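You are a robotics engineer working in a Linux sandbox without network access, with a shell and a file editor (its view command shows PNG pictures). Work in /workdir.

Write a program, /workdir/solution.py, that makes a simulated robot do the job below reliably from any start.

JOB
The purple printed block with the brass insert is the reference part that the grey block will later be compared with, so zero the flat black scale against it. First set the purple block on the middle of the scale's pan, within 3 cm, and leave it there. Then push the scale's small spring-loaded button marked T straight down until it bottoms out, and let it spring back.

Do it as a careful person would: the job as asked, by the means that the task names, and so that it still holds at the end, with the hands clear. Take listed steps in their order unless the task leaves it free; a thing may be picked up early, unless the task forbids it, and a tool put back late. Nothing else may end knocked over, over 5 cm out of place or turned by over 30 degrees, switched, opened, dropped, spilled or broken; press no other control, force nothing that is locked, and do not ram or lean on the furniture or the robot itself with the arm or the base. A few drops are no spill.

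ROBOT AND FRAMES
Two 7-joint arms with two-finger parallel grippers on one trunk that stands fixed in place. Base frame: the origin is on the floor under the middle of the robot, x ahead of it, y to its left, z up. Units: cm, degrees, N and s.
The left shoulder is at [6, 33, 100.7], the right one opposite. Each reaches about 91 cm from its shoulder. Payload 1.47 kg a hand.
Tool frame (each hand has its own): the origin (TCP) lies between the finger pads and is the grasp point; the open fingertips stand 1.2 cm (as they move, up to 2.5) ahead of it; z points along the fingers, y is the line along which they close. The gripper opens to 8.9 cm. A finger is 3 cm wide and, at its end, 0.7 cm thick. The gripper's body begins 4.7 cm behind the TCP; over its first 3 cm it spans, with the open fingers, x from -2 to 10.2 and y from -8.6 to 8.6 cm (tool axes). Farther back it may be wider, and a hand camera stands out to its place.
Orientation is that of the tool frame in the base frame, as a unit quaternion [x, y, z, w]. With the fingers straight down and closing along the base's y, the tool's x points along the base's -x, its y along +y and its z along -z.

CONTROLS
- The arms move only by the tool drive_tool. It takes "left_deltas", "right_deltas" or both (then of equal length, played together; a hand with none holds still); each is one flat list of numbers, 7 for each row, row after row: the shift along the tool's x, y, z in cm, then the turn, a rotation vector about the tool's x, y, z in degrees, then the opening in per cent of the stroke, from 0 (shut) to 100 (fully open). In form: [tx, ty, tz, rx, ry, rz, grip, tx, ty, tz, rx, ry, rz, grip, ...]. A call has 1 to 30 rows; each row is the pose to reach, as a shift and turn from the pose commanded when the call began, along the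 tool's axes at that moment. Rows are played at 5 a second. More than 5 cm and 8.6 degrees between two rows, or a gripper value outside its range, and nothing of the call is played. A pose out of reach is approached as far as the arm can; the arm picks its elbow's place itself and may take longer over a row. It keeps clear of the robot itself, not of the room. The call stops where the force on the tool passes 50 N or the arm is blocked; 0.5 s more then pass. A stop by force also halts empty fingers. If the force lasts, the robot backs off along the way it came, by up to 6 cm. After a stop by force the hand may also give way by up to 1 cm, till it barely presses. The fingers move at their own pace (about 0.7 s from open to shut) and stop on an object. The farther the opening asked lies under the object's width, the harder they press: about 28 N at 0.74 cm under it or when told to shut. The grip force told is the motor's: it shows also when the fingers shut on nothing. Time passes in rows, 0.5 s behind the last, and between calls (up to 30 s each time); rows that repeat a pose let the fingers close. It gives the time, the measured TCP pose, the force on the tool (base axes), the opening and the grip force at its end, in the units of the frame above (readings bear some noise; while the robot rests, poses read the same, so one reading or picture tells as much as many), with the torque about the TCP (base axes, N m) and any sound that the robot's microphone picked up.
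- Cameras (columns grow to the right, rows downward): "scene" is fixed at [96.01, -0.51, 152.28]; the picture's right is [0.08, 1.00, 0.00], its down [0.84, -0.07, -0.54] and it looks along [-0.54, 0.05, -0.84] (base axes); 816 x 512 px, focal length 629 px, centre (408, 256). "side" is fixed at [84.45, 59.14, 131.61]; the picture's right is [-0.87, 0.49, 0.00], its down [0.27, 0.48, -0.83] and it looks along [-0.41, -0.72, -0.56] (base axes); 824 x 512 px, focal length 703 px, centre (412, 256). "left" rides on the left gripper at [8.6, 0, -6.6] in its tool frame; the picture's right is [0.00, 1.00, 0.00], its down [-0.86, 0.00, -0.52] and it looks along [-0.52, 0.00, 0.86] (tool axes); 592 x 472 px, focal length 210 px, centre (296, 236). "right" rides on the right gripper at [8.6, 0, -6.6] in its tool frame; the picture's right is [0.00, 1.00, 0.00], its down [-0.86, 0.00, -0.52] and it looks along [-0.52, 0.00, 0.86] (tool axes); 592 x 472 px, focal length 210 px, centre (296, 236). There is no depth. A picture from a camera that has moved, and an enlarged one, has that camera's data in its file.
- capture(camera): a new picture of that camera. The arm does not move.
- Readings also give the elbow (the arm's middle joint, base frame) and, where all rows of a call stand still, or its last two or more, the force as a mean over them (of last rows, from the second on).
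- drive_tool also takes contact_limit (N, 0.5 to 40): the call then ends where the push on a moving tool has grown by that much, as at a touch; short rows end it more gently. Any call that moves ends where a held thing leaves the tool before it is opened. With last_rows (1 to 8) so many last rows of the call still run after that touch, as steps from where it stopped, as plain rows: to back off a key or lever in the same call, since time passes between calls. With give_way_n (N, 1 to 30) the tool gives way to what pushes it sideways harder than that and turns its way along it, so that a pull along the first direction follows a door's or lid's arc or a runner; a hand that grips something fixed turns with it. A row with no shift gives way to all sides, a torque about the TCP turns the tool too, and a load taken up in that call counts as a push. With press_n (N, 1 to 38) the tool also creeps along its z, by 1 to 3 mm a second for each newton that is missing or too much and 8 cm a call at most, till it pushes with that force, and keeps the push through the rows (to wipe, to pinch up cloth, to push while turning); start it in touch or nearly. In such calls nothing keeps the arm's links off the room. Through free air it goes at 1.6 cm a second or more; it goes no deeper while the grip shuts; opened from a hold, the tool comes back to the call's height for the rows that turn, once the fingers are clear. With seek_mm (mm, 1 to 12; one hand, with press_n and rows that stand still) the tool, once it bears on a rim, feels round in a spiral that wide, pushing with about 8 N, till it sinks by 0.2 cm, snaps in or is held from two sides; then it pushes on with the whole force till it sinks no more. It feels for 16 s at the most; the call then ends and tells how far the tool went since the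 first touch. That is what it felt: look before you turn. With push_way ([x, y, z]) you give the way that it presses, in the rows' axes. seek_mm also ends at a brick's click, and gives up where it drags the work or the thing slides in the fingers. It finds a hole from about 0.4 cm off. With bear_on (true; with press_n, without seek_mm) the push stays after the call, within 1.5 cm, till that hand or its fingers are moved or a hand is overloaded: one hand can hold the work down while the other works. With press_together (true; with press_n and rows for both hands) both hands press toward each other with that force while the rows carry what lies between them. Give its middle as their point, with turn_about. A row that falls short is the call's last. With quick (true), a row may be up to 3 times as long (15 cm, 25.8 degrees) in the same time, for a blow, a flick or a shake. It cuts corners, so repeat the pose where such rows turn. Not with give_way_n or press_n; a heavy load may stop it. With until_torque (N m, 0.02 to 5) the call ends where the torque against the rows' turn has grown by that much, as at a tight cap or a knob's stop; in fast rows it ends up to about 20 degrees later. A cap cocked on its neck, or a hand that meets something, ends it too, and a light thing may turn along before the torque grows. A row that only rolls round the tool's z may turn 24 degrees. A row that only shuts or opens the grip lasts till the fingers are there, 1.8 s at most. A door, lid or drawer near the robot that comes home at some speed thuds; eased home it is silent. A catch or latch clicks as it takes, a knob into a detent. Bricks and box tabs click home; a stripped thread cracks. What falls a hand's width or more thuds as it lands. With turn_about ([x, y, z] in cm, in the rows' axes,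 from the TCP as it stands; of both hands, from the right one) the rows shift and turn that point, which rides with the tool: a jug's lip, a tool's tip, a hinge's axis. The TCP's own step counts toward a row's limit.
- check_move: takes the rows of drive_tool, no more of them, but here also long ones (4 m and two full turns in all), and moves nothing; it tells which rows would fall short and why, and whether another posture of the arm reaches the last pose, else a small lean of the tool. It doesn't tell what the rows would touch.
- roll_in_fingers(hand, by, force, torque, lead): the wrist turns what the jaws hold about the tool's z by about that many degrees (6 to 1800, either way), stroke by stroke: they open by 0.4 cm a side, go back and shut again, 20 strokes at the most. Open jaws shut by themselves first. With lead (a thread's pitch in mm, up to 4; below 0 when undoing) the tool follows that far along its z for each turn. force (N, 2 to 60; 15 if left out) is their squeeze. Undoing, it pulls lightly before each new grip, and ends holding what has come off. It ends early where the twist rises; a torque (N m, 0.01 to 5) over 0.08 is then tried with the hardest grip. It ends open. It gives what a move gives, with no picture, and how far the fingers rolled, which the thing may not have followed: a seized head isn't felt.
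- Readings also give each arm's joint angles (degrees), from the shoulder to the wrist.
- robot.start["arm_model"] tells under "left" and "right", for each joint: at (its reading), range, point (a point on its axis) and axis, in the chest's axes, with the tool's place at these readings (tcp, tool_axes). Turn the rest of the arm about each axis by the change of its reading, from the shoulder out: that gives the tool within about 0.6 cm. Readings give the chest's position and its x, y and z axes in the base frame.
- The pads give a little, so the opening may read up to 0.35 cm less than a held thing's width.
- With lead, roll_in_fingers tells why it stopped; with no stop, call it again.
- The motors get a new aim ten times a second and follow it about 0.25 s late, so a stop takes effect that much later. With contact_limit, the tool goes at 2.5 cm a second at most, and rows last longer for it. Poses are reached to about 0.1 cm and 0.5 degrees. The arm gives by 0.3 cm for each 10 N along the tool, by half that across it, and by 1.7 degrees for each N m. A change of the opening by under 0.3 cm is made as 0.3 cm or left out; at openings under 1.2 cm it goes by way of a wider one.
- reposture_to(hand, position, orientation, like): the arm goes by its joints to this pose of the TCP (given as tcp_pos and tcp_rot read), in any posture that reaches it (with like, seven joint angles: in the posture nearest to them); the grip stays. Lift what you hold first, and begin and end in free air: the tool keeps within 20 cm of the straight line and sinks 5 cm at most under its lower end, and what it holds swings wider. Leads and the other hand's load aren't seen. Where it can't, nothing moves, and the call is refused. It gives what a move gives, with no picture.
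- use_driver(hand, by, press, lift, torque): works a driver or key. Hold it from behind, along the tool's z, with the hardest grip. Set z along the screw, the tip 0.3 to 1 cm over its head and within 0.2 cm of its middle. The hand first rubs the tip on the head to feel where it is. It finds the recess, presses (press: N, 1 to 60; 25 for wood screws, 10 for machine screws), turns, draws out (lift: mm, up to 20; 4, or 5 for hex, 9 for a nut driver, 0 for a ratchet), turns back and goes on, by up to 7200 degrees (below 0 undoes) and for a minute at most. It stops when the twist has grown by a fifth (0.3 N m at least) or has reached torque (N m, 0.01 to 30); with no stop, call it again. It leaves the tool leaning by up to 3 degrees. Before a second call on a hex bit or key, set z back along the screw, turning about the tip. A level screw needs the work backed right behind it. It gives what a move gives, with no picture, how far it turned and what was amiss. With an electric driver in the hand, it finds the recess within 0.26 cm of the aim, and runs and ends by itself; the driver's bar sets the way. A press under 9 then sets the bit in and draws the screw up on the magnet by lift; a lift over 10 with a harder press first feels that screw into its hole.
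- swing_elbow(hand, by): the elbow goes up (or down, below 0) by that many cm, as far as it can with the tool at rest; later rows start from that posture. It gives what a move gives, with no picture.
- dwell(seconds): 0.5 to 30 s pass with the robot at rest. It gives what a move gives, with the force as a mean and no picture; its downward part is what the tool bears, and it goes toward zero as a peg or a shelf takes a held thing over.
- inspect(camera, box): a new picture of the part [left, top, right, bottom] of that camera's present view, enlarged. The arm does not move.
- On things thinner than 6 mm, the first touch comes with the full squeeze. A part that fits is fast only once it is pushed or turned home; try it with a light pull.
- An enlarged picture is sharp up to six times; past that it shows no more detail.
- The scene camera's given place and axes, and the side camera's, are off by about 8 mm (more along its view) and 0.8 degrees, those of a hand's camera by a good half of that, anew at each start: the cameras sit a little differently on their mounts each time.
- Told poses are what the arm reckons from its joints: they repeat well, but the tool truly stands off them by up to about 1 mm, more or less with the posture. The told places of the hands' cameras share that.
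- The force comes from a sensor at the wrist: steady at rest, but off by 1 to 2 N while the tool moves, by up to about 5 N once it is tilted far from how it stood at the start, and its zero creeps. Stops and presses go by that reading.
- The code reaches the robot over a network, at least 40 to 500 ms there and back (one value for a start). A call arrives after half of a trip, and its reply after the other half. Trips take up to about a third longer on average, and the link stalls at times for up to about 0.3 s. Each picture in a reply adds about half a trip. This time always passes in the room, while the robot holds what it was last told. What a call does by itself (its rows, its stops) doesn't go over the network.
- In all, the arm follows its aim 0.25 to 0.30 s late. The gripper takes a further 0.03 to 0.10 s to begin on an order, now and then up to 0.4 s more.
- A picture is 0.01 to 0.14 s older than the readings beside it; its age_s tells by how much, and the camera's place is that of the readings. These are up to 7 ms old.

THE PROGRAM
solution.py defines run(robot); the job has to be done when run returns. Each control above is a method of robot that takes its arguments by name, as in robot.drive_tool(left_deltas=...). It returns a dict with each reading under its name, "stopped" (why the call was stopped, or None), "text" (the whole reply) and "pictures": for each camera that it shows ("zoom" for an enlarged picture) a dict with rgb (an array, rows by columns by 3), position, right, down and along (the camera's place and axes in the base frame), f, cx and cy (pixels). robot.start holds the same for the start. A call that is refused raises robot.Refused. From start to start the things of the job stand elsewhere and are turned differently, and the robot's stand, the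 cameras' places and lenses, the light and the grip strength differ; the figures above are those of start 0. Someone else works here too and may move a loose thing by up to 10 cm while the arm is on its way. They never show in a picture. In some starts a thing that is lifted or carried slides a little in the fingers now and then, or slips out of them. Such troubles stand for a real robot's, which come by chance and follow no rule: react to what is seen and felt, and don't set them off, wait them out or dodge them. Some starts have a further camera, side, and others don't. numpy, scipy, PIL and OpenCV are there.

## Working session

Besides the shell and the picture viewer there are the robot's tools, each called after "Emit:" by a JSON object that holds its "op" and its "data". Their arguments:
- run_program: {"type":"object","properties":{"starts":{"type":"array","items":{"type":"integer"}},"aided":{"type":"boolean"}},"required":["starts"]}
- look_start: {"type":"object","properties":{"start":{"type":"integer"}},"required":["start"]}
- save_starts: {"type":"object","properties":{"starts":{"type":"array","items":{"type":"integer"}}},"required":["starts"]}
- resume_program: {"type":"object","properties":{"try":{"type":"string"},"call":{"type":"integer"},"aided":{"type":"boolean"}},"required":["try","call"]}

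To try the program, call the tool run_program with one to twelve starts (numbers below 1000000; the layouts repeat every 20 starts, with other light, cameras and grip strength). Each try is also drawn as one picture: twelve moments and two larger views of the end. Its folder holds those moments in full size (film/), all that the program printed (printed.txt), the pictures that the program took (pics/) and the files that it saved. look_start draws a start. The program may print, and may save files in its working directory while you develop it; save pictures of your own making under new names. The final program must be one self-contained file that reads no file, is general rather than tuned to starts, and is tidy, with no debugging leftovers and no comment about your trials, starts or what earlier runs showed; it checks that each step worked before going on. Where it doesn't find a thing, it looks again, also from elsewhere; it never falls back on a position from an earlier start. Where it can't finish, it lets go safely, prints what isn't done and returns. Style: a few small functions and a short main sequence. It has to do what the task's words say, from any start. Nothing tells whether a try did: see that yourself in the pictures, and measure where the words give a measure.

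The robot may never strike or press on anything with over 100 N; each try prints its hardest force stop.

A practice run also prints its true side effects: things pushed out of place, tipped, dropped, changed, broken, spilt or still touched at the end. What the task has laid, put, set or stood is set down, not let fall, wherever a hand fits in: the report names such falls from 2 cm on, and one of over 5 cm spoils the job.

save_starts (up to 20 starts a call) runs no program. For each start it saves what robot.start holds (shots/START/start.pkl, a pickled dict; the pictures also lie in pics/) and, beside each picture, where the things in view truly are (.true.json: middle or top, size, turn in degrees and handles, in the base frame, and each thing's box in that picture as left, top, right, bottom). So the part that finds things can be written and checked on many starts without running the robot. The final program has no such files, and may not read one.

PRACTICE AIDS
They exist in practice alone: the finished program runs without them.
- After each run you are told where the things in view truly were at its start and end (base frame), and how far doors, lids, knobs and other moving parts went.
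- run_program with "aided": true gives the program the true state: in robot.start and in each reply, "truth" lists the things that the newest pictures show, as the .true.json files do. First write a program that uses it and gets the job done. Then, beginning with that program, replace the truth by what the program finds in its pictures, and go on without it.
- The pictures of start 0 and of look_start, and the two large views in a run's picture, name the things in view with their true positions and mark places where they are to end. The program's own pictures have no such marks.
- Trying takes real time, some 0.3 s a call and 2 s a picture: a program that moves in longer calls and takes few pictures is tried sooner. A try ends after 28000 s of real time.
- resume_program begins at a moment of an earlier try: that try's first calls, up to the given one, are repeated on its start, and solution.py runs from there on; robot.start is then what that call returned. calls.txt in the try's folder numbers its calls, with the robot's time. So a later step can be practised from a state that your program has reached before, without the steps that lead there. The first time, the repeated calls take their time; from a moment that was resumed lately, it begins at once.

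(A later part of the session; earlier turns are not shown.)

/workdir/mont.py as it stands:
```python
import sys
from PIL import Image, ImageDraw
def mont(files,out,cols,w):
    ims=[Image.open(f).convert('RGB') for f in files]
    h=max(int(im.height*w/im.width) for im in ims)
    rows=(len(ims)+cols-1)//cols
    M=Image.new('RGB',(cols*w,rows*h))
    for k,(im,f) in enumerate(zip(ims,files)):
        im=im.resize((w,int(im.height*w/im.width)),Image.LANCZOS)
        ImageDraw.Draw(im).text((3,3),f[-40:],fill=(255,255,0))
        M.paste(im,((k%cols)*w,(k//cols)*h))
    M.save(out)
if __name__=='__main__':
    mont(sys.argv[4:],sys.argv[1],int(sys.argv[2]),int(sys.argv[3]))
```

View /workdir/tmp/m1.png

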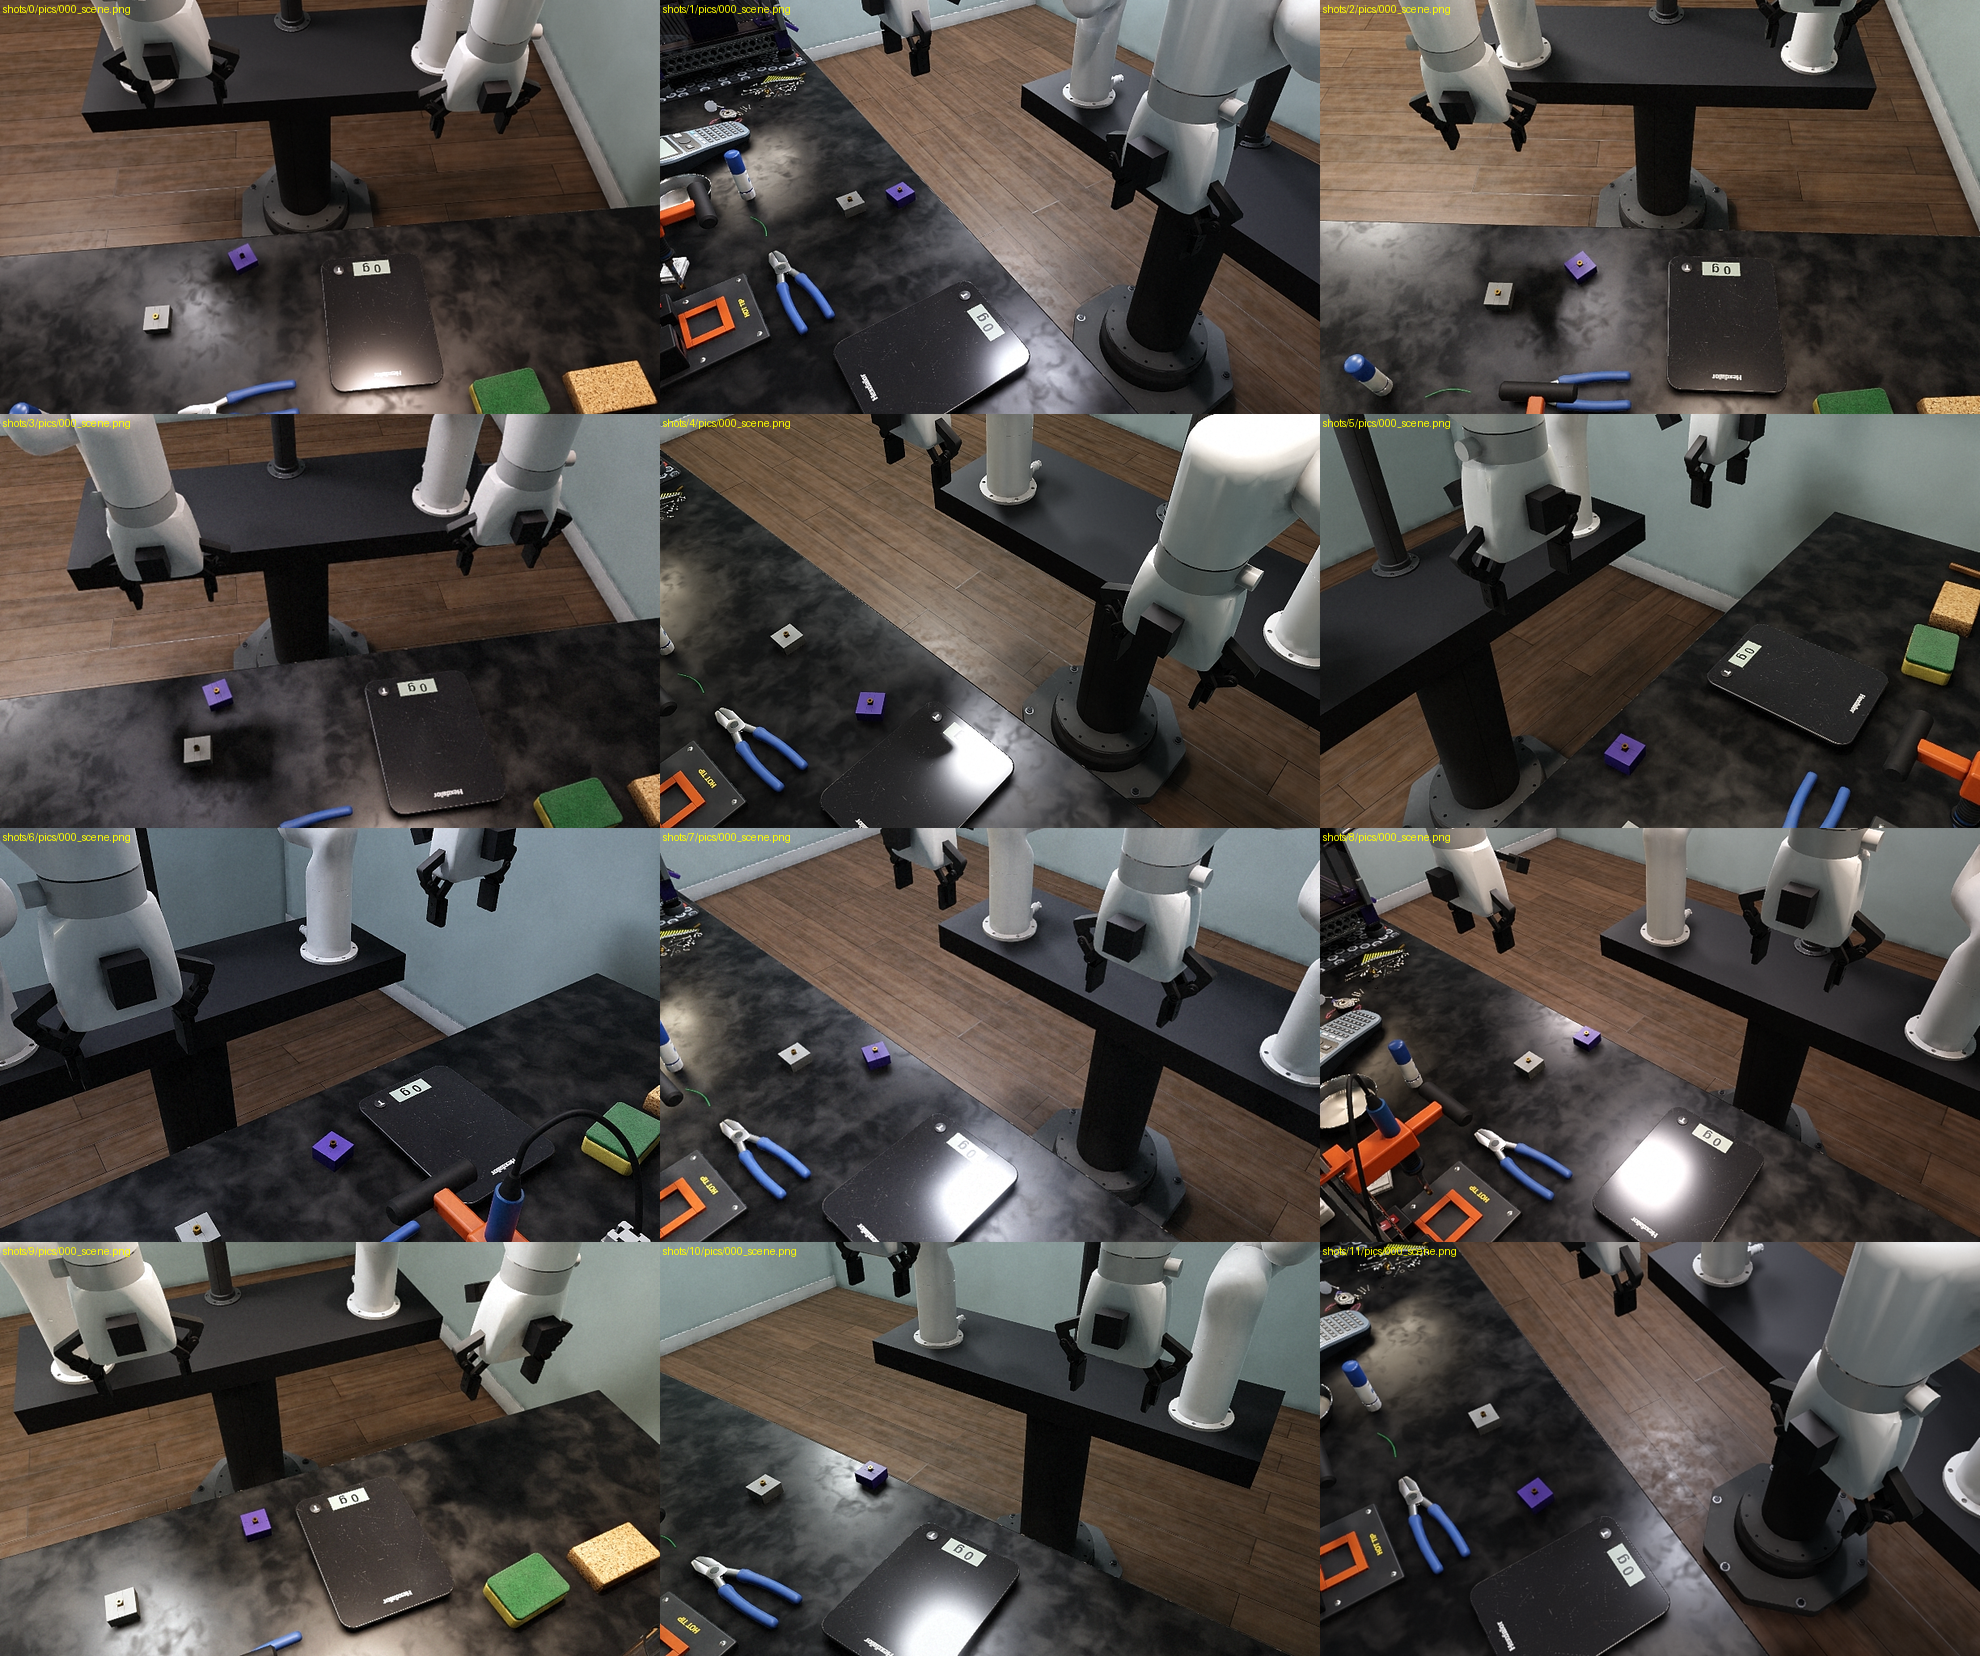

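View /workdir/tmp/m2.png

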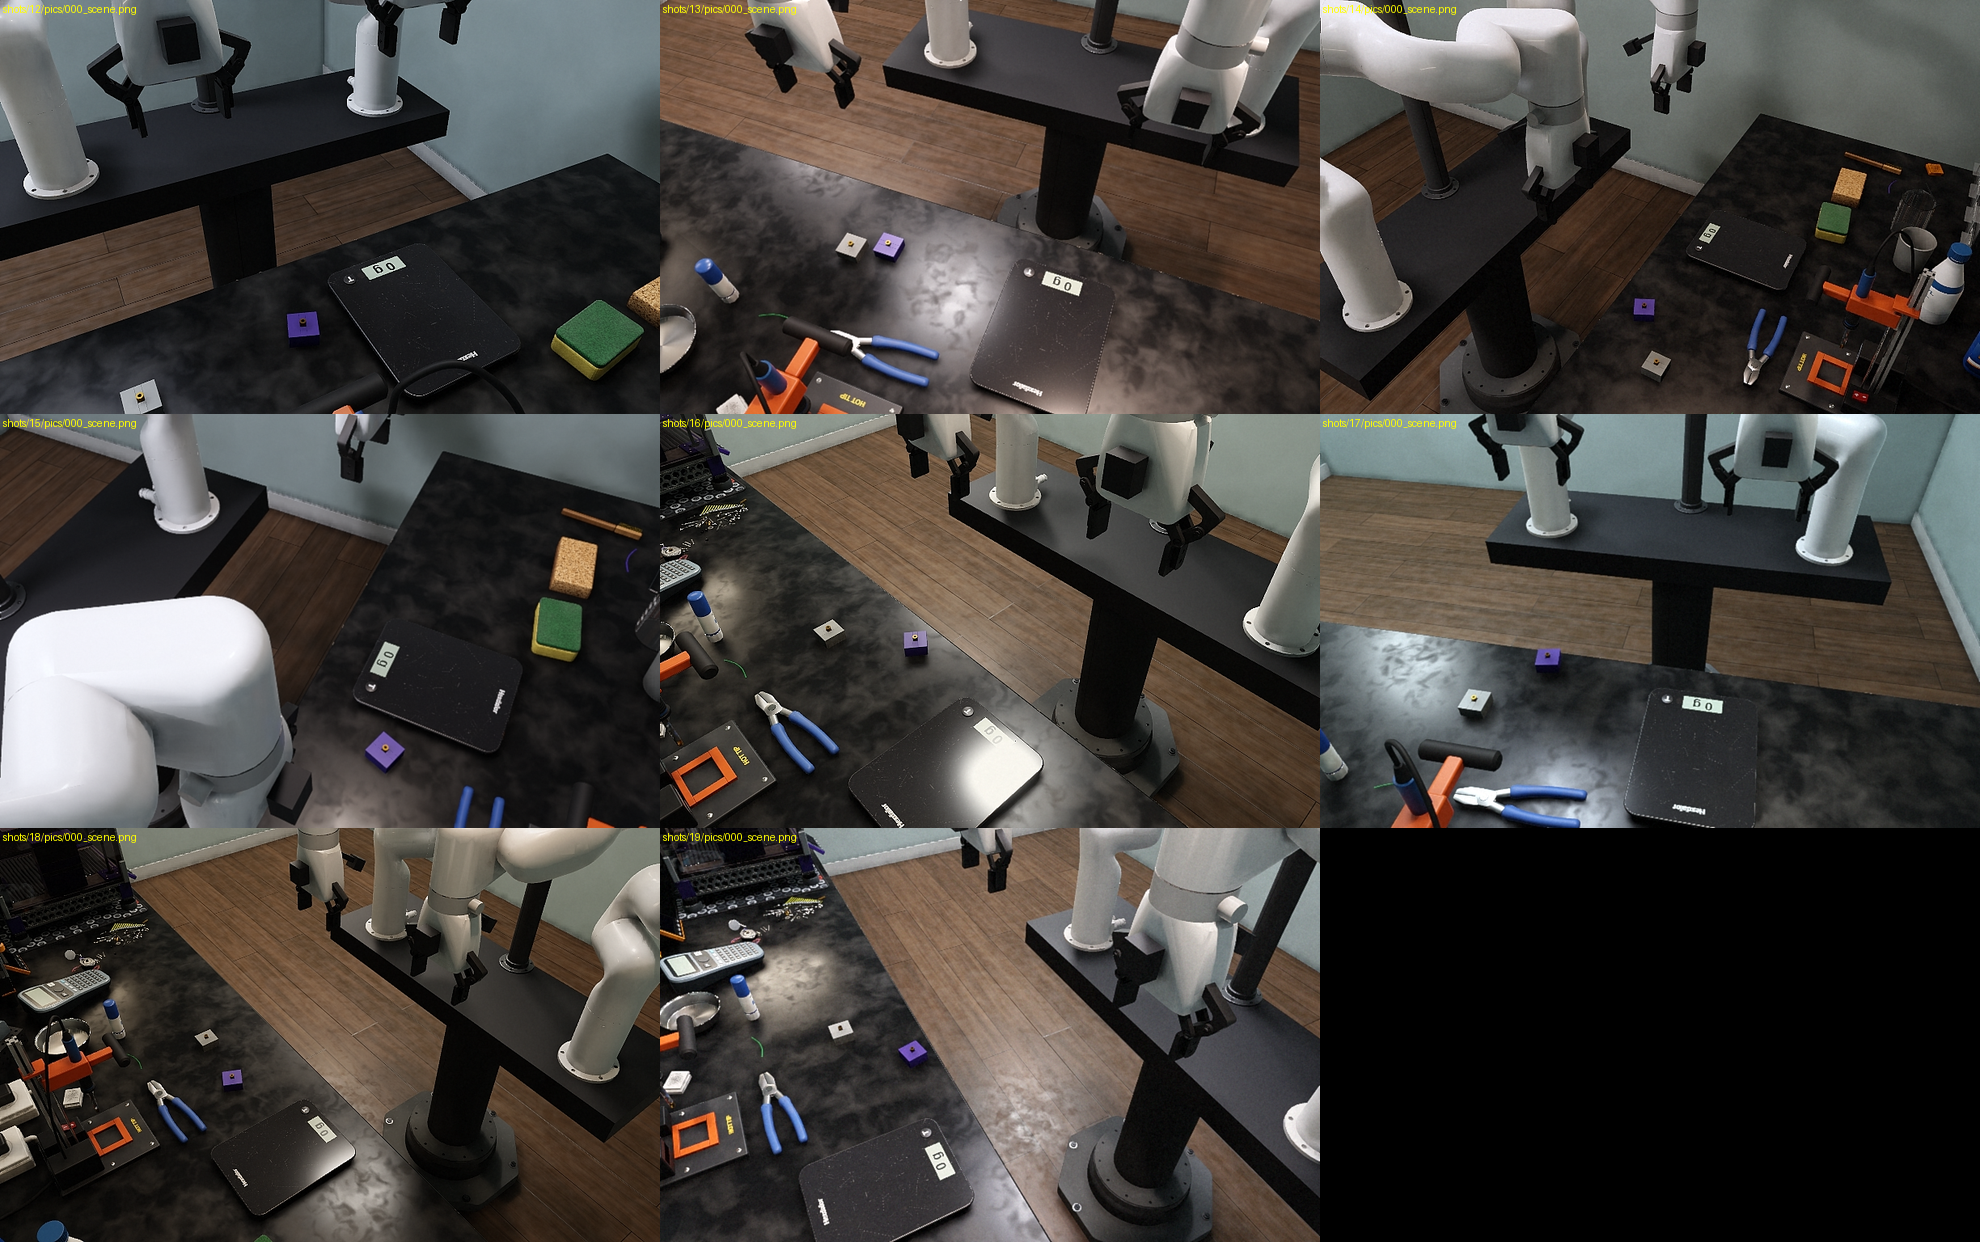

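```bash
cd /workdir; cat > reach.py <<'E'
import json,glob,numpy as np
def wrist_dist(side,p,head,tilt):
    sh=np.array([6,33*side,100.7]); h=np.radians(head); t=np.radians(tilt)
    z=np.array([np.sin(t)*np.cos(h),np.sin(t)*np.sin(h),-np.cos(t)])
    w=np.array(p)-24.7*z; d=w-sh; ax=d@z; rad=np.linalg.norm(d-ax*z)
    return np.hypot(ax,rad-7.6)
for i in range(20):
    T=json.load(open(f'shots/{i}/pics/000_scene.true.json'))['things']
    sc=[t for t in T if t['name']=='kitchen scale'][0]['centre']
    pan=[t for t in T if t['name']=='kitchen scale pan'][0]['top']
    bl=[t for t in T if t['name']=='printed block' and abs(t['centre'][0]-sc[0]+3)+abs(t['centre'][1]-sc[1]+35)>.3][0]
    b=bl['centre']; out=[]
    for side in (1,-1):
        for tilt in (0,15,25,35):
            db=min(wrist_dist(side,[b[0],b[1],78],bl['yaw']+90*k,tilt) for k in range(4))
            dp=min(wrist_dist(side,[pan[0],pan[1],80],k,tilt) for k in range(-90,90,5))
            out.append(f'{db:.0f}/{dp:.0f}'+('*' if max(db,dp)<63 else ' '))
    print(i,np.round(np.array(b[:2])-sc[:2],1),bl['yaw']%90,'L',*out[:4],'| R',*out[4:])
E
python3 reach.py
cat > solution.py <<'E'
import numpy as np, pickle
from scipy.spatial.transform import Rotation as Rot

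def frame(head, tilt):
    return Rot.from_euler("ZY", [head, 180 - tilt], degrees=True) * Rot.from_euler("z", 180, degrees=True)

class Arm:
    def __init__(s, robot, name):
        s.robot, s.name, s.r = robot, name, robot.start
        s.side = 1 if name == "left" else -1
        s.grip = 100
    def pose(s):
        return np.array(s.r[s.name + "_tcp_pos"]), Rot.from_quat(s.r[s.name + "_tcp_rot"])
    def angles(s):
        m = s.pose()[1].as_matrix()
        head = np.degrees(np.arctan2(-m[0, 1], m[1, 1])) + 180
        lo = -180 - 10 * s.side
        return (head - lo) % 360 + lo, np.degrees(np.arcsin(m[2, 0]))
    def row(s, p, head, tilt):
        p0, R0 = s.pose()
        return [*R0.inv().apply(p - p0), *(R0.inv() * frame(head, tilt)).as_rotvec(degrees=True), s.grip]
    def move(s, p, head=None, tilt=None, step=3.5, **kw):
        p0 = s.pose()[0]; h0, t0 = s.angles()
        head = h0 if head is None else head; tilt = t0 if tilt is None else tilt
        p = np.array(p, float)
        n = int(max(np.linalg.norm(p - p0) / step, np.hypot(head - h0, tilt - t0) / 8)) + 1
        rows = [s.row(p0 + (p - p0) * u, h0 + (head - h0) * u, t0 + (tilt - t0) * u) for u in list(np.arange(1, n + 1) / n)+[1]]
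        s.r = s.robot.drive_tool(**{s.name + "_deltas": [float(v) for r in rows for v in r]}, **kw)
        print(s.name, 'move', p, head, tilt, '->', s.pose()[0], np.round(s.angles(), 1), s.r['stopped'], s.r[s.name + '_joint angles'], s.r[s.name + '_ft_force'], list(s.r.get('pictures', {})))
        return s.r

def run(robot):
    L, R = Arm(robot, "left"), Arm(robot, "right")
    print(frame(180, 0).as_quat(), L.angles(), R.angles())
    r = R.move([35, -45, 103]); print(r['text'])
    L.move([50, 15, 100], 0, 0)
    r = robot.check_move(left_deltas=[float(v) for v in L.row(np.array([60, 0, 90.]), -20, 20) + L.row(np.array([80, -20, 80.]), -20, 20)])
    print({k: v for k, v in r.items() if k != 'pictures'})
    r = robot.check_move(left_deltas=[float(v) for v in L.row(np.array([60, 0, 90.]), -20, 20)])
    print({k: v for k, v in r.items() if k != 'pictures'})
    for p, h, t in [([58, 8, 92], 0, 25), ([58, 6, 86], -60, 10), ([58, 6, 86], 50, 10), ([55.4,-11.5,88],-65,20)]:
        L.move(p, h, t)
        r = robot.capture(camera="left")
        r = robot.inspect(camera="left", box=[148, 118, 444, 354])
        print({k: v for k, v in r['pictures']['zoom'].items() if k != 'rgb'}, r['pictures']['zoom']['rgb'].shape, r['time'] if 'time' in r else None)
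    print(r['text'])
    L.grip = 0
    L.move([59.4, 4.5, 85], -20, 0)
    robot.capture(camera="left")
    L.move([59.4, 4.5, 80.3], -20, 0)
    robot.capture(camera="left")
    robot.inspect(camera="scene", box=[360, 270, 480, 360])
    for k in range(14):
        L.r = robot.drive_tool(left_deltas=[0,0,0.1,0,0,0,0]+[0,0,0.1,0,0,0,0]*2)
        print(L.r['left_tcp_pos'], L.r['left_ft_force'], L.r['left_ft_torque'], [t['now'] for t in L.r.get('truth', []) if 'tare' in t['name']])
        if abs(L.r['left_ft_force'][2]) > 15: break
    robot.capture(camera="left")
    L.move([59.4, 4.5, 90], -20, 0)
E
```

```text
0 [-12.6 -21.5] 25.0 L 59/60* 53/54* 50/51* 48/48* | R 46/69  40/63  37/60* 34/57*
1 [-11.5 -32.4] 8.0 L 71/65  66/59  63/55  61/52* | R 49/74  43/67  39/64  37/61*
2 [ -8.6 -22.8] 42.0 L 67/65  61/59* 57/55* 54/52* | R 54/74  49/67  45/64  43/61*
3 [-12.4 -31.9] 16.0 L 59/54* 54/48* 51/44* 48/41* | R 40/68  34/62* 30/59* 28/56*
4 [ -3.7 -14.5] 40.0 L 65/62  59/56* 55/52* 53/50* | R 55/67  49/61* 46/57* 44/54*
5 [-11.6 -25.4] 5.0 L 59/59* 55/53* 52/49* 50/46* | R 48/72  42/66  39/63* 36/60*
6 [ -5.5 -15.5] 15.0 L 54/54* 49/48* 47/44* 45/41* | R 53/68  47/62* 44/59* 42/56*
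7 [-12.5 -25.3] 69.0 L 65/62  60/56* 57/52* 54/50* | R 44/67  39/61* 36/57* 34/54*
8 [-14.4 -31.3] 3.0 L 61/56* 56/49* 54/46* 51/43* | R 37/65  31/59* 27/56* 25/53*
9 [ -9.4 -14.8] 0.0 L 60/62* 56/56* 53/52* 51/50* | R 50/67  44/61* 41/57* 39/54*
10 [-15.  -23.1] 1.0 L 59/64  54/57* 51/54* 49/51* | R 50/76  45/70  41/67  39/64 
11 [ -3.4 -17. ] 9.0 L 61/59* 56/53* 53/49* 51/46* | R 59/72  53/66  50/63* 47/60*
12 [ -4.4 -14.6] 70.0 L 60/58* 54/51* 51/48* 48/45* | R 50/63* 46/56* 43/53* 41/50*
13 [ -5.3 -29.2] 0.0 L 69/60  65/54  63/51* 60/48* | R 51/69  45/63  41/60* 39/57*
14 [-10.9 -25.1] 26.0 L 56/54* 50/48* 47/44* 44/41* | R 44/68  38/62* 34/59* 32/56*
15 [ -3.1 -13.9] 71.0 L 55/54* 49/48* 46/44* 43/41* | R 56/68  51/62* 49/59* 47/56*
16 [-12.3 -22.9] 54.0 L 57/59* 51/53* 47/49* 45/46* | R 48/72  43/66  40/63* 37/60*
17 [-14.2 -27. ] 12.0 L 62/60* 56/54* 53/51* 51/48* | R 43/69  37/63  33/60* 31/57*
18 [ -1.6 -21.3] 65.0 L 69/64  63/57* 59/54* 56/51* | R 63/76  59/70  56/67  54/64 
19 [-13.2 -23.4] 11.0 L 63/65  59/59* 56/55* 54/52* | R 50/74  44/67  40/64  38/61*
```

Emit:
{"op": "run_program", "data": {"starts": [0], "aided": true}}

```text
start 0: the program ran to its end; ended at 46 s after 37 calls; force stops 0; side effects: none; picture: runs/002_start0/film.png
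truly, at the start (base frame, cm): printed block middle [55.4, -11.5, 76.0], turned 115.0 degrees; kitchen scale pan top [69.8, 10.0, 76.8], turned -90.0 degrees; kitchen scale tare button middle [59.4, 4.5, 76.9], slid to -0.0 (shut 0.0, open 0.2); large brass insert middle [55.4, -11.5, 77.2], slid to 0.0 (shut 0.0, open 0.6); kitchen scale middle [68.0, 10.0, 75.9], turned -90.0 degrees; large brass insert middle [65.0, -25.0, 77.2], slid to 0.0 (shut 0.0, open 0.6); printed block middle [65.0, -25.0, 76.0], turned -90.0 degrees; sponge middle [82.0, 27.0, 76.6]; sanding block middle [82.0, 42.0, 76.5], turned -86.0 degrees; pliers middle [78.7, -12.2, 75.8], turned -86.0 degrees
truly, at the end (base frame, cm): printed block middle [55.4, -11.5, 76.0], turned 115.0 degrees; kitchen scale pan top [69.8, 10.0, 76.8], turned -90.0 degrees; kitchen scale tare button middle [59.4, 4.5, 76.9], slid to -0.0 (shut 0.0, open 0.2); kitchen scale middle [68.0, 10.0, 75.9], turned -90.0 degrees; large brass insert middle [55.4, -11.5, 77.2], slid to 0.0 (shut 0.0, open 0.6); pliers middle [78.7, -12.2, 75.8], turned -86.0 degrees; large brass insert middle [65.0, -25.0, 77.2], slid to 0.0 (shut 0.0, open 0.6); printed block middle [65.0, -25.0, 76.0], turned -90.0 degrees; sponge middle [82.0, 27.0, 76.6]; press handle middle [92.1, -12.0, 95.4], slid to -0.0 (shut 0.0, open 5.8); filament end middle [79.9, -29.5, 75.2], turned -82.0 degrees; insert press switch middle [97.2, -16.1, 79.2], turned to -12.0 degrees (shut -12.0, open 12.0)
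truly, parts that move: kitchen scale tare button slides from 0 (shut) to 2 (open) mm: -0 at the start, -0 to 2 on the way, -0 at the end; large brass insert slides from 0 (shut) to 6 (open) mm: 0 at the start, 0 to 0 on the way, 0 at the end; press handle slides from 0 (shut) to 58 (open) mm: -0 at the start, -0 to -0 on the way, -0 at the end; insert press switch turns from -12 (shut) to 12 (open) degrees: -12 at the start, -12 to -12 on the way, -12 at the end
 [58.02  5.95 86.02] [-59.8  10. ] None [40.8, 24.3, -16.5, 106.6, 17.9, 42.9, -46.0] [0.1, 0.1, -0.1] []
{'position': array([61.72, -0.45, 94.  ]), 'right': array([-0.8639, -0.5036, -0.0038]), 'down': array([-0.4707,  0.8046,  0.362 ]), 'along': array([-0.1793,  0.3145, -0.9322]), 'f': 419.7, 'cx': 296.0, 'cy': 236.0, 'age_s': 0.117} (472, 592, 3) None
left move [58.  6. 86.] 50 10 -> [58.01  6.   85.95] [50. 10.] None [67.9, 35.3, -44.7, 99.4, 18.0, 52.9, 68.6] [0.1, -0.2, 0.3] []
{'position': array([62.69, 11.57, 93.97]), 'right': array([ 0.7643, -0.6448,  0.0066]), 'down': array([-0.6038, -0.712 ,  0.3584]), 'along': array([-0.2264, -0.278 , -0.9335]), 'f': 419.7, 'cx': 296.0, 'cy': 236.0, 'age_s': 0.1} (472, 592, 3) None
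left move [ 55.4 -11.5  88. ] -65 20 -> [ 55.41 -11.45  87.93] [-65.   19.8] None [46.0, 31.1, -6.8, 95.3, 19.2, 37.2, -37.8] [-0.2, 0.2, -0.3] []
{'position': array([ 57.9 , -16.88,  97.11]), 'right': array([-0.9051, -0.4253, -0.0016]), 'down': array([-0.4171,  0.8869,  0.1986]), 'along': array([-0.0831,  0.1805, -0.9801]), 'f': 419.7, 'cx': 296.0, 'cy': 236.0, 'age_s': 0.115} (472, 592, 3) None
2.00 times; it has an f, cx and cy of its own
left move [59.4  4.5 85. ] -20 0 -> [59.42  4.43 85.07] [-20.3  -0.1] None [46.5, 35.0, -23.2, 90.9, 15.7, 57.4, -1.8] [0.0, -0.1, -0.1] []
left move [59.4  4.5 80.3] -20 0 -> [59.34  4.58 80.25] [-19.8  -0.1] None [45.9, 38.9, -21.8, 93.0, 16.9, 51.6, -2.0] [-0.1, -0.2, 0.2] []
[59.36, 4.55, 80.16] [-0.1, 0.0, 0.1] [0.01, -0.01, 0.0] [-0.0]
[59.35, 4.58, 80.06] [0.1, -0.1, 0.1] [0.02, 0.01, 0.0] [-0.0]
[59.34, 4.59, 79.96] [0.0, -0.2, 0.2] [0.02, -0.01, 0.0] [-0.0]
[59.33, 4.57, 79.86] [-0.2, 0.0, 0.1] [0.0, -0.02, 0.0] [-0.0]
[59.35, 4.57, 79.76] [-0.1, 0.0, 0.0] [0.01, -0.02, 0.0] [-0.0]
[59.33, 4.58, 79.66] [-0.1, 0.0, 0.1] [0.01, -0.02, -0.01] [-0.0]
[59.36, 4.56, 79.55] [-0.3, -0.1, 0.1] [0.03, -0.05, -0.01] [-0.0]
[59.4, 4.57, 79.49] [0.2, 0.0, 0.7] [0.02, 0.0, 0.01] [-0.0]
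[59.39, 4.57, 79.42] [-0.1, -0.1, 1.0] [0.04, -0.01, -0.01] [0.05]
[59.38, 4.56, 79.34] [-0.4, -0.2, 2.0] [0.07, -0.02, -0.01] [0.13]
[59.38, 4.56, 79.27] [-0.4, -0.1, 2.3] [0.06, -0.02, 0.0] [0.2]
[59.38, 4.56, 79.26] [-0.8, 0.4, 4.4] [0.05, 0.07, 0.01] [0.2]
[59.39, 4.56, 79.26] [-2.0, 1.0, 6.1] [0.03, 0.06, 0.0] [0.2]
[59.39, 4.56, 79.25] [-3.0, 1.3, 7.7] [0.08, 0.07, 0.01] [0.2]
left move [59.4  4.5 90. ] -20 0 -> [59.4   4.55 89.64] [-19.8   0.1] None [47.2, 31.7, -24.6, 88.3, 14.3, 62.9, -0.5] [0.0, -0.1, -0.3] []
```

```bash
cd /workdir; ls runs runs/002_start0 runs/002_start0/pics; cut -c1-900 runs/002_start0/printed.txt | head -40; cut -c1-200 runs/002_start0/calls.txt | head -20
```

```text
runs:
002_start0

runs/002_start0:
calls.txt
film
film.png
pics
printed.txt
solution.py

runs/002_start0/pics:
000_left.json
000_left.png
000_right.json
000_right.png
000_scene.json
000_scene.png
000_side.json
000_side.png
007_left.json
007_left.png
008_zoom.json
008_zoom.png
010_left.json
010_left.png
012_zoom.json
012_zoom.png
014_left.json
014_left.png
015_zoom.json
015_zoom.png
018_left.json
018_left.png
019_zoom.json
019_zoom.png
021_left.json
021_left.png
023_left.json
023_left.png
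024_zoom.json
024_zoom.png
043_left.json
043_left.png
[ 0.00000000e+00  1.00000000e+00  7.49879891e-33 -6.12323400e-17] (np.float64(-180.0), np.float64(0.0)) (np.float64(179.88540847917102), np.float64(0.0))
right move [ 35. -45. 103.] 179.88540847917102 0.0 -> [ 34.99 -45.04 102.92] [179.9   0. ] None [52.3, -60.2, -47.2, 132.6, -39.7, 95.6, -160.5] [0.0, 0.4, 0.1] []
time: 2.7
left_tcp_pos: [46.16, 25.28, 96.09]
left_tcp_rot: [0.0, 1.0, 0.0, 0.0]
left_ft_force: [0.2, 0.0, 0.0]
left_ft_torque: [0.0, 0.03, 0.0]
left_finger_gap: 8.88
left_grasp_force: 0.0
left_joint angles: [80.1, -25.9, -62.0, 128.7, -25.0, 66.2, -148.7]
left_elbow: [8.71, 44.19, 128.09]
right_tcp_pos: [34.99, -45.04, 102.92]
right_tcp_rot: [0.001, 1.0, 0.001, 0.0]
right_ft_force: [0.0, 0.4, 0.1]
right_ft_torque: [-0.05, 0.01, 0.0]
right_finger_gap: 8.88
right_grasp_force: 0.1
right_joint angles: [52.3, -60.2, -47.2, 132.6, -39.7, 95.6, -160.5]
right_elbow: [-5.38, -54.11, 118.39]
right joints allow a turn about the tool's z of: [360.0, -50.0]
chest position: [-0.01, -0.0, 100.7]
chest axes: [[1.0, -0.0001, 0.0], [0.0001, 1.0, 0.0], [0.0, 0.0, 1.0]]
left move [ 50.  15. 100.] 0 0 -> [ 49.97  15.07 100.03] [-0.1 -0.2] None [62.1, 0.1, -39.9, 111.3, -0.1, 68.8, 22.1] [0.1, -0.1, 0.3] []
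{'stopped': None, 'text': 'left hand would fall short: row 2 (row 2: the arm is stretched; short by 11.8 cm and 0.0 degrees; no clear posture reaches the last pose from here)', 'left hand would fall short': 'row 2 (row 2: the arm is stretched; short by 11.8 cm and 0.0 degrees; no clear posture reaches the last pose from here)', 'truth': [{'name': 'printed block', 'centre': [55.4, -11.5, 76.0], 'size': [3.8, 3.8, 2.0], 'yaw': 115.0, 'tilt': 0, 'foot_top_z': [75.0, 77.0]}, {'name': 'kitchen scale pan', 'top': [69.8, 10.0, 76.8], 'size': [14.6, 14.0], 'yaw': -90.0}, {'name': 'kitchen scale tare button', 'centre': [59.4, 4.5, 76.9], 'handles': [[59.4, 4.5, 77.1]], 'moves': 'slides', 'axis': [0.0, 0.0, -1.0], 'now': -0.0, 'shut_open': [0.0, 0.2]}, {'name': 'kitchen scale', 'centre': [68.0, 10.0, 75.9], 'size': [17.0, 22.0, 1.8], 'yaw': -90.0, 'tilt': 0, 'foot_top_z': [75.0, 76.8]}, {'name': '
{'stopped': None, 'text': 'every row is in reach', 'every row is in reach': '', 'truth': [{'name': 'printed block', 'centre': [55.4, -11.5, 76.0], 'size': [3.8, 3.8, 2.0], 'yaw': 115.0, 'tilt': 0, 'foot_top_z': [75.0, 77.0]}, {'name': 'kitchen scale pan', 'top': [69.8, 10.0, 76.8], 'size': [14.6, 14.0], 'yaw': -90.0}, {'name': 'kitchen scale tare button', 'centre': [59.4, 4.5, 76.9], 'handles': [[59.4, 4.5, 77.1]], 'moves': 'slides', 'axis': [0.0, 0.0, -1.0], 'now': -0.0, 'shut_open': [0.0, 0.2]}, {'name': 'kitchen scale', 'centre': [68.0, 10.0, 75.9], 'size': [17.0, 22.0, 1.8], 'yaw': -90.0, 'tilt': 0, 'foot_top_z': [75.0, 76.8]}, {'name': 'large brass insert', 'centre': [55.4, -11.5, 77.2], 'moves': 'slides', 'axis': [0.0, 0.0, -1.0], 'now': 0.0, 'shut_open': [0.0, 0.6]}, {'name': 'sponge', 'centre': [82.0, 27.0, 76.6], 'corners': [[85.6, 23.0, 75.3], [84.3, 31.8, 75.3], [78.4, 31.0, 7
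left move [58.  8. 92.] 0 25 -> [58.09  7.99 92.03] [-0.  25.1] None [70.4, 14.5, -43.8, 120.6, -4.4, 26.7, 33.0] [0.2, -0.5, -0.1] []
{'position': array([ 63.05,   7.95, 101.69]), 'right': array([-4.e-04, -1.e+00,  2.e-03]), 'down': array([-9.947e-01,  7.000e-04,  1.031e-01]), 'along': array([-0.1031, -0.0019, -0.9947]), 'f': 419.7, 'cx': 296.0, 'cy': 236.0, 'age_s': 0.096} (472, 592, 3) None
left move [58.  6. 86.] -60 10 -> [58.02  5.95 86.02] [-59.8  10. ] None [40.8, 24.3, -16.5, 106.6, 17.9, 42.9, -46.0] [0.1, 0.1, -0.1] []
{'position': array([61.72, -0.45, 94.  ]), 'right': array([-0.8639, -0.5036, -0.0038]), 'down': array([-0.4707,  0.8046,  0.362 ]), 'along': array([-0.1793,  0.3145, -0.9322]), 'f': 419.7, 'cx': 296.0, 'cy': 236.0, 'age_s': 0.117} (472, 592, 3) None
left move [58.  6. 86.] 50 10 -> [58.01  6.   85.95] [50. 10.] None [67.9, 35.3, -44.7, 99.4, 18.0, 52.9, 68.6] [0.1, -0.2, 0.3] []
{'position': array([62.69, 11.57, 93.97]), 'right': array([ 0.7643, -0.6448,  0.0066]), 'down': array([-0.6038, -0.712 ,  0.3584]), 'along': array([-0.2264, -0.278 , -0.9335]), 'f': 419.7, 'cx': 296.0, 'cy': 236.0, 'age_s': 0.1} (472, 592, 3) None
left move [ 55.4 -11.5  88. ] -65 20 -> [ 55.41 -11.45  87.93] [-65.   19.8] None [46.0, 31.1, -6.8, 95.3, 19.2, 37.2, -37.8] [-0.2, 0.2, -0.3] []
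{'position': array([ 57.9 , -16.88,  97.11]), 'right': array([-0.9051, -0.4253, -0.0016]), 'down': array([-0.4171,  0.8869,  0.1986]), 'along': array([-0.0831,  0.1805, -0.9801]), 'f': 419.7, 'cx': 296.0, 'cy': 236.0, 'age_s': 0.115} (472, 592, 3) None
2.00 times; it has an f, cx and cy of its own
left move [59.4  4.5 85. ] -20 0 -> [59.42  4.43 85.07] [-20.3  -0.1] None [46.5, 35.0, -23.2, 90.9, 15.7, 57.4, -1.8] [0.0, -0.1, -0.1] []
left move [59.4  4.5 80.3] -20 0 -> [59.34  4.58 80.25] [-19.8  -0.1] None [45.9, 38.9, -21.8, 93.0, 16.9, 51.6, -2.0] [-0.1, -0.2, 0.2] []
[59.36, 4.55, 80.16] [-0.1, 0.0, 0.1] [0.01, -0.01, 0.0] [-0.0]
[59.35, 4.58, 80.06] [0.1, -0.1, 0.1] [0.02, 0.01, 0.0] [-0.0]
[59.34, 4.59, 79.96] [0.0, -0.2, 0.2] [0.02, -0.01, 0.0] [-0.0]
[59.33, 4.57, 79.86] [-0.2, 0.0, 0.1] [0.0, -0.02, 0.0] [-0.0]
1 2.7 s drive_tool
2 8.1 s drive_tool
3 8.3 s check_move
4 8.4 s check_move
5 10.1 s drive_tool
6 10.3 s capture
7 10.5 s inspect
8 13.1 s drive_tool
9 13.2 s capture
10 13.4 s inspect
11 17.2 s drive_tool
12 17.3 s capture
13 17.5 s inspect
14 21.5 s drive_tool
15 21.6 s capture
16 21.8 s inspect
17 24.2 s drive_tool
18 24.3 s capture
19 25.7 s drive_tool
20 25.8 s capture
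```

View /workdir/runs/002_start0/film.png

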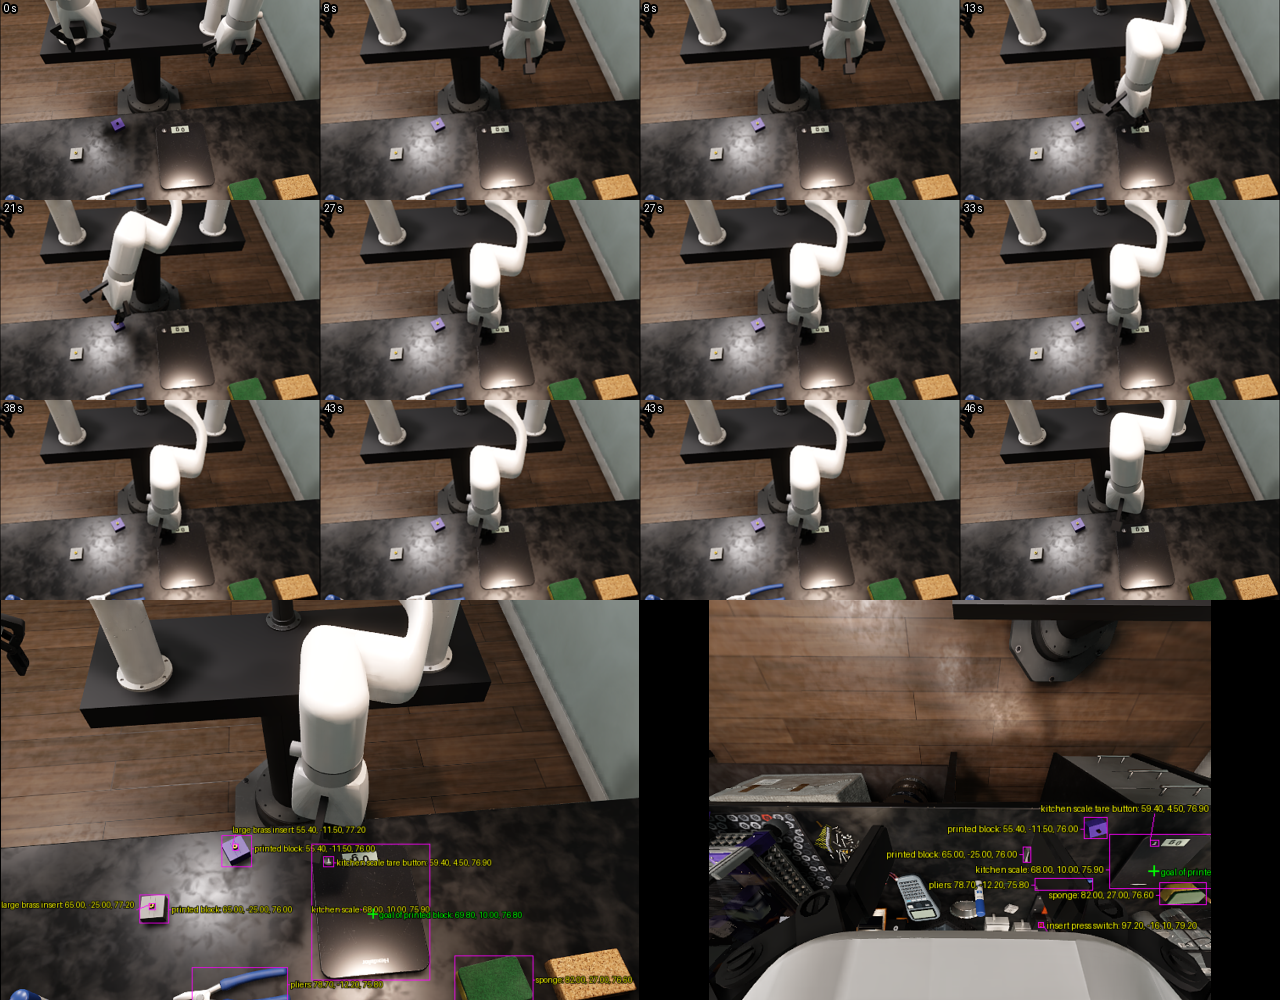

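```bash
cd /workdir; P=runs/002_start0/pics; python3 mont.py tmp/m1.png 3 592 $P/007_left.png $P/010_left.png $P/014_left.png $P/008_zoom.png $P/012_zoom.png $P/015_zoom.png $P/018_left.png $P/019_zoom.png $P/023_left.png
```

```text
(no output)
```

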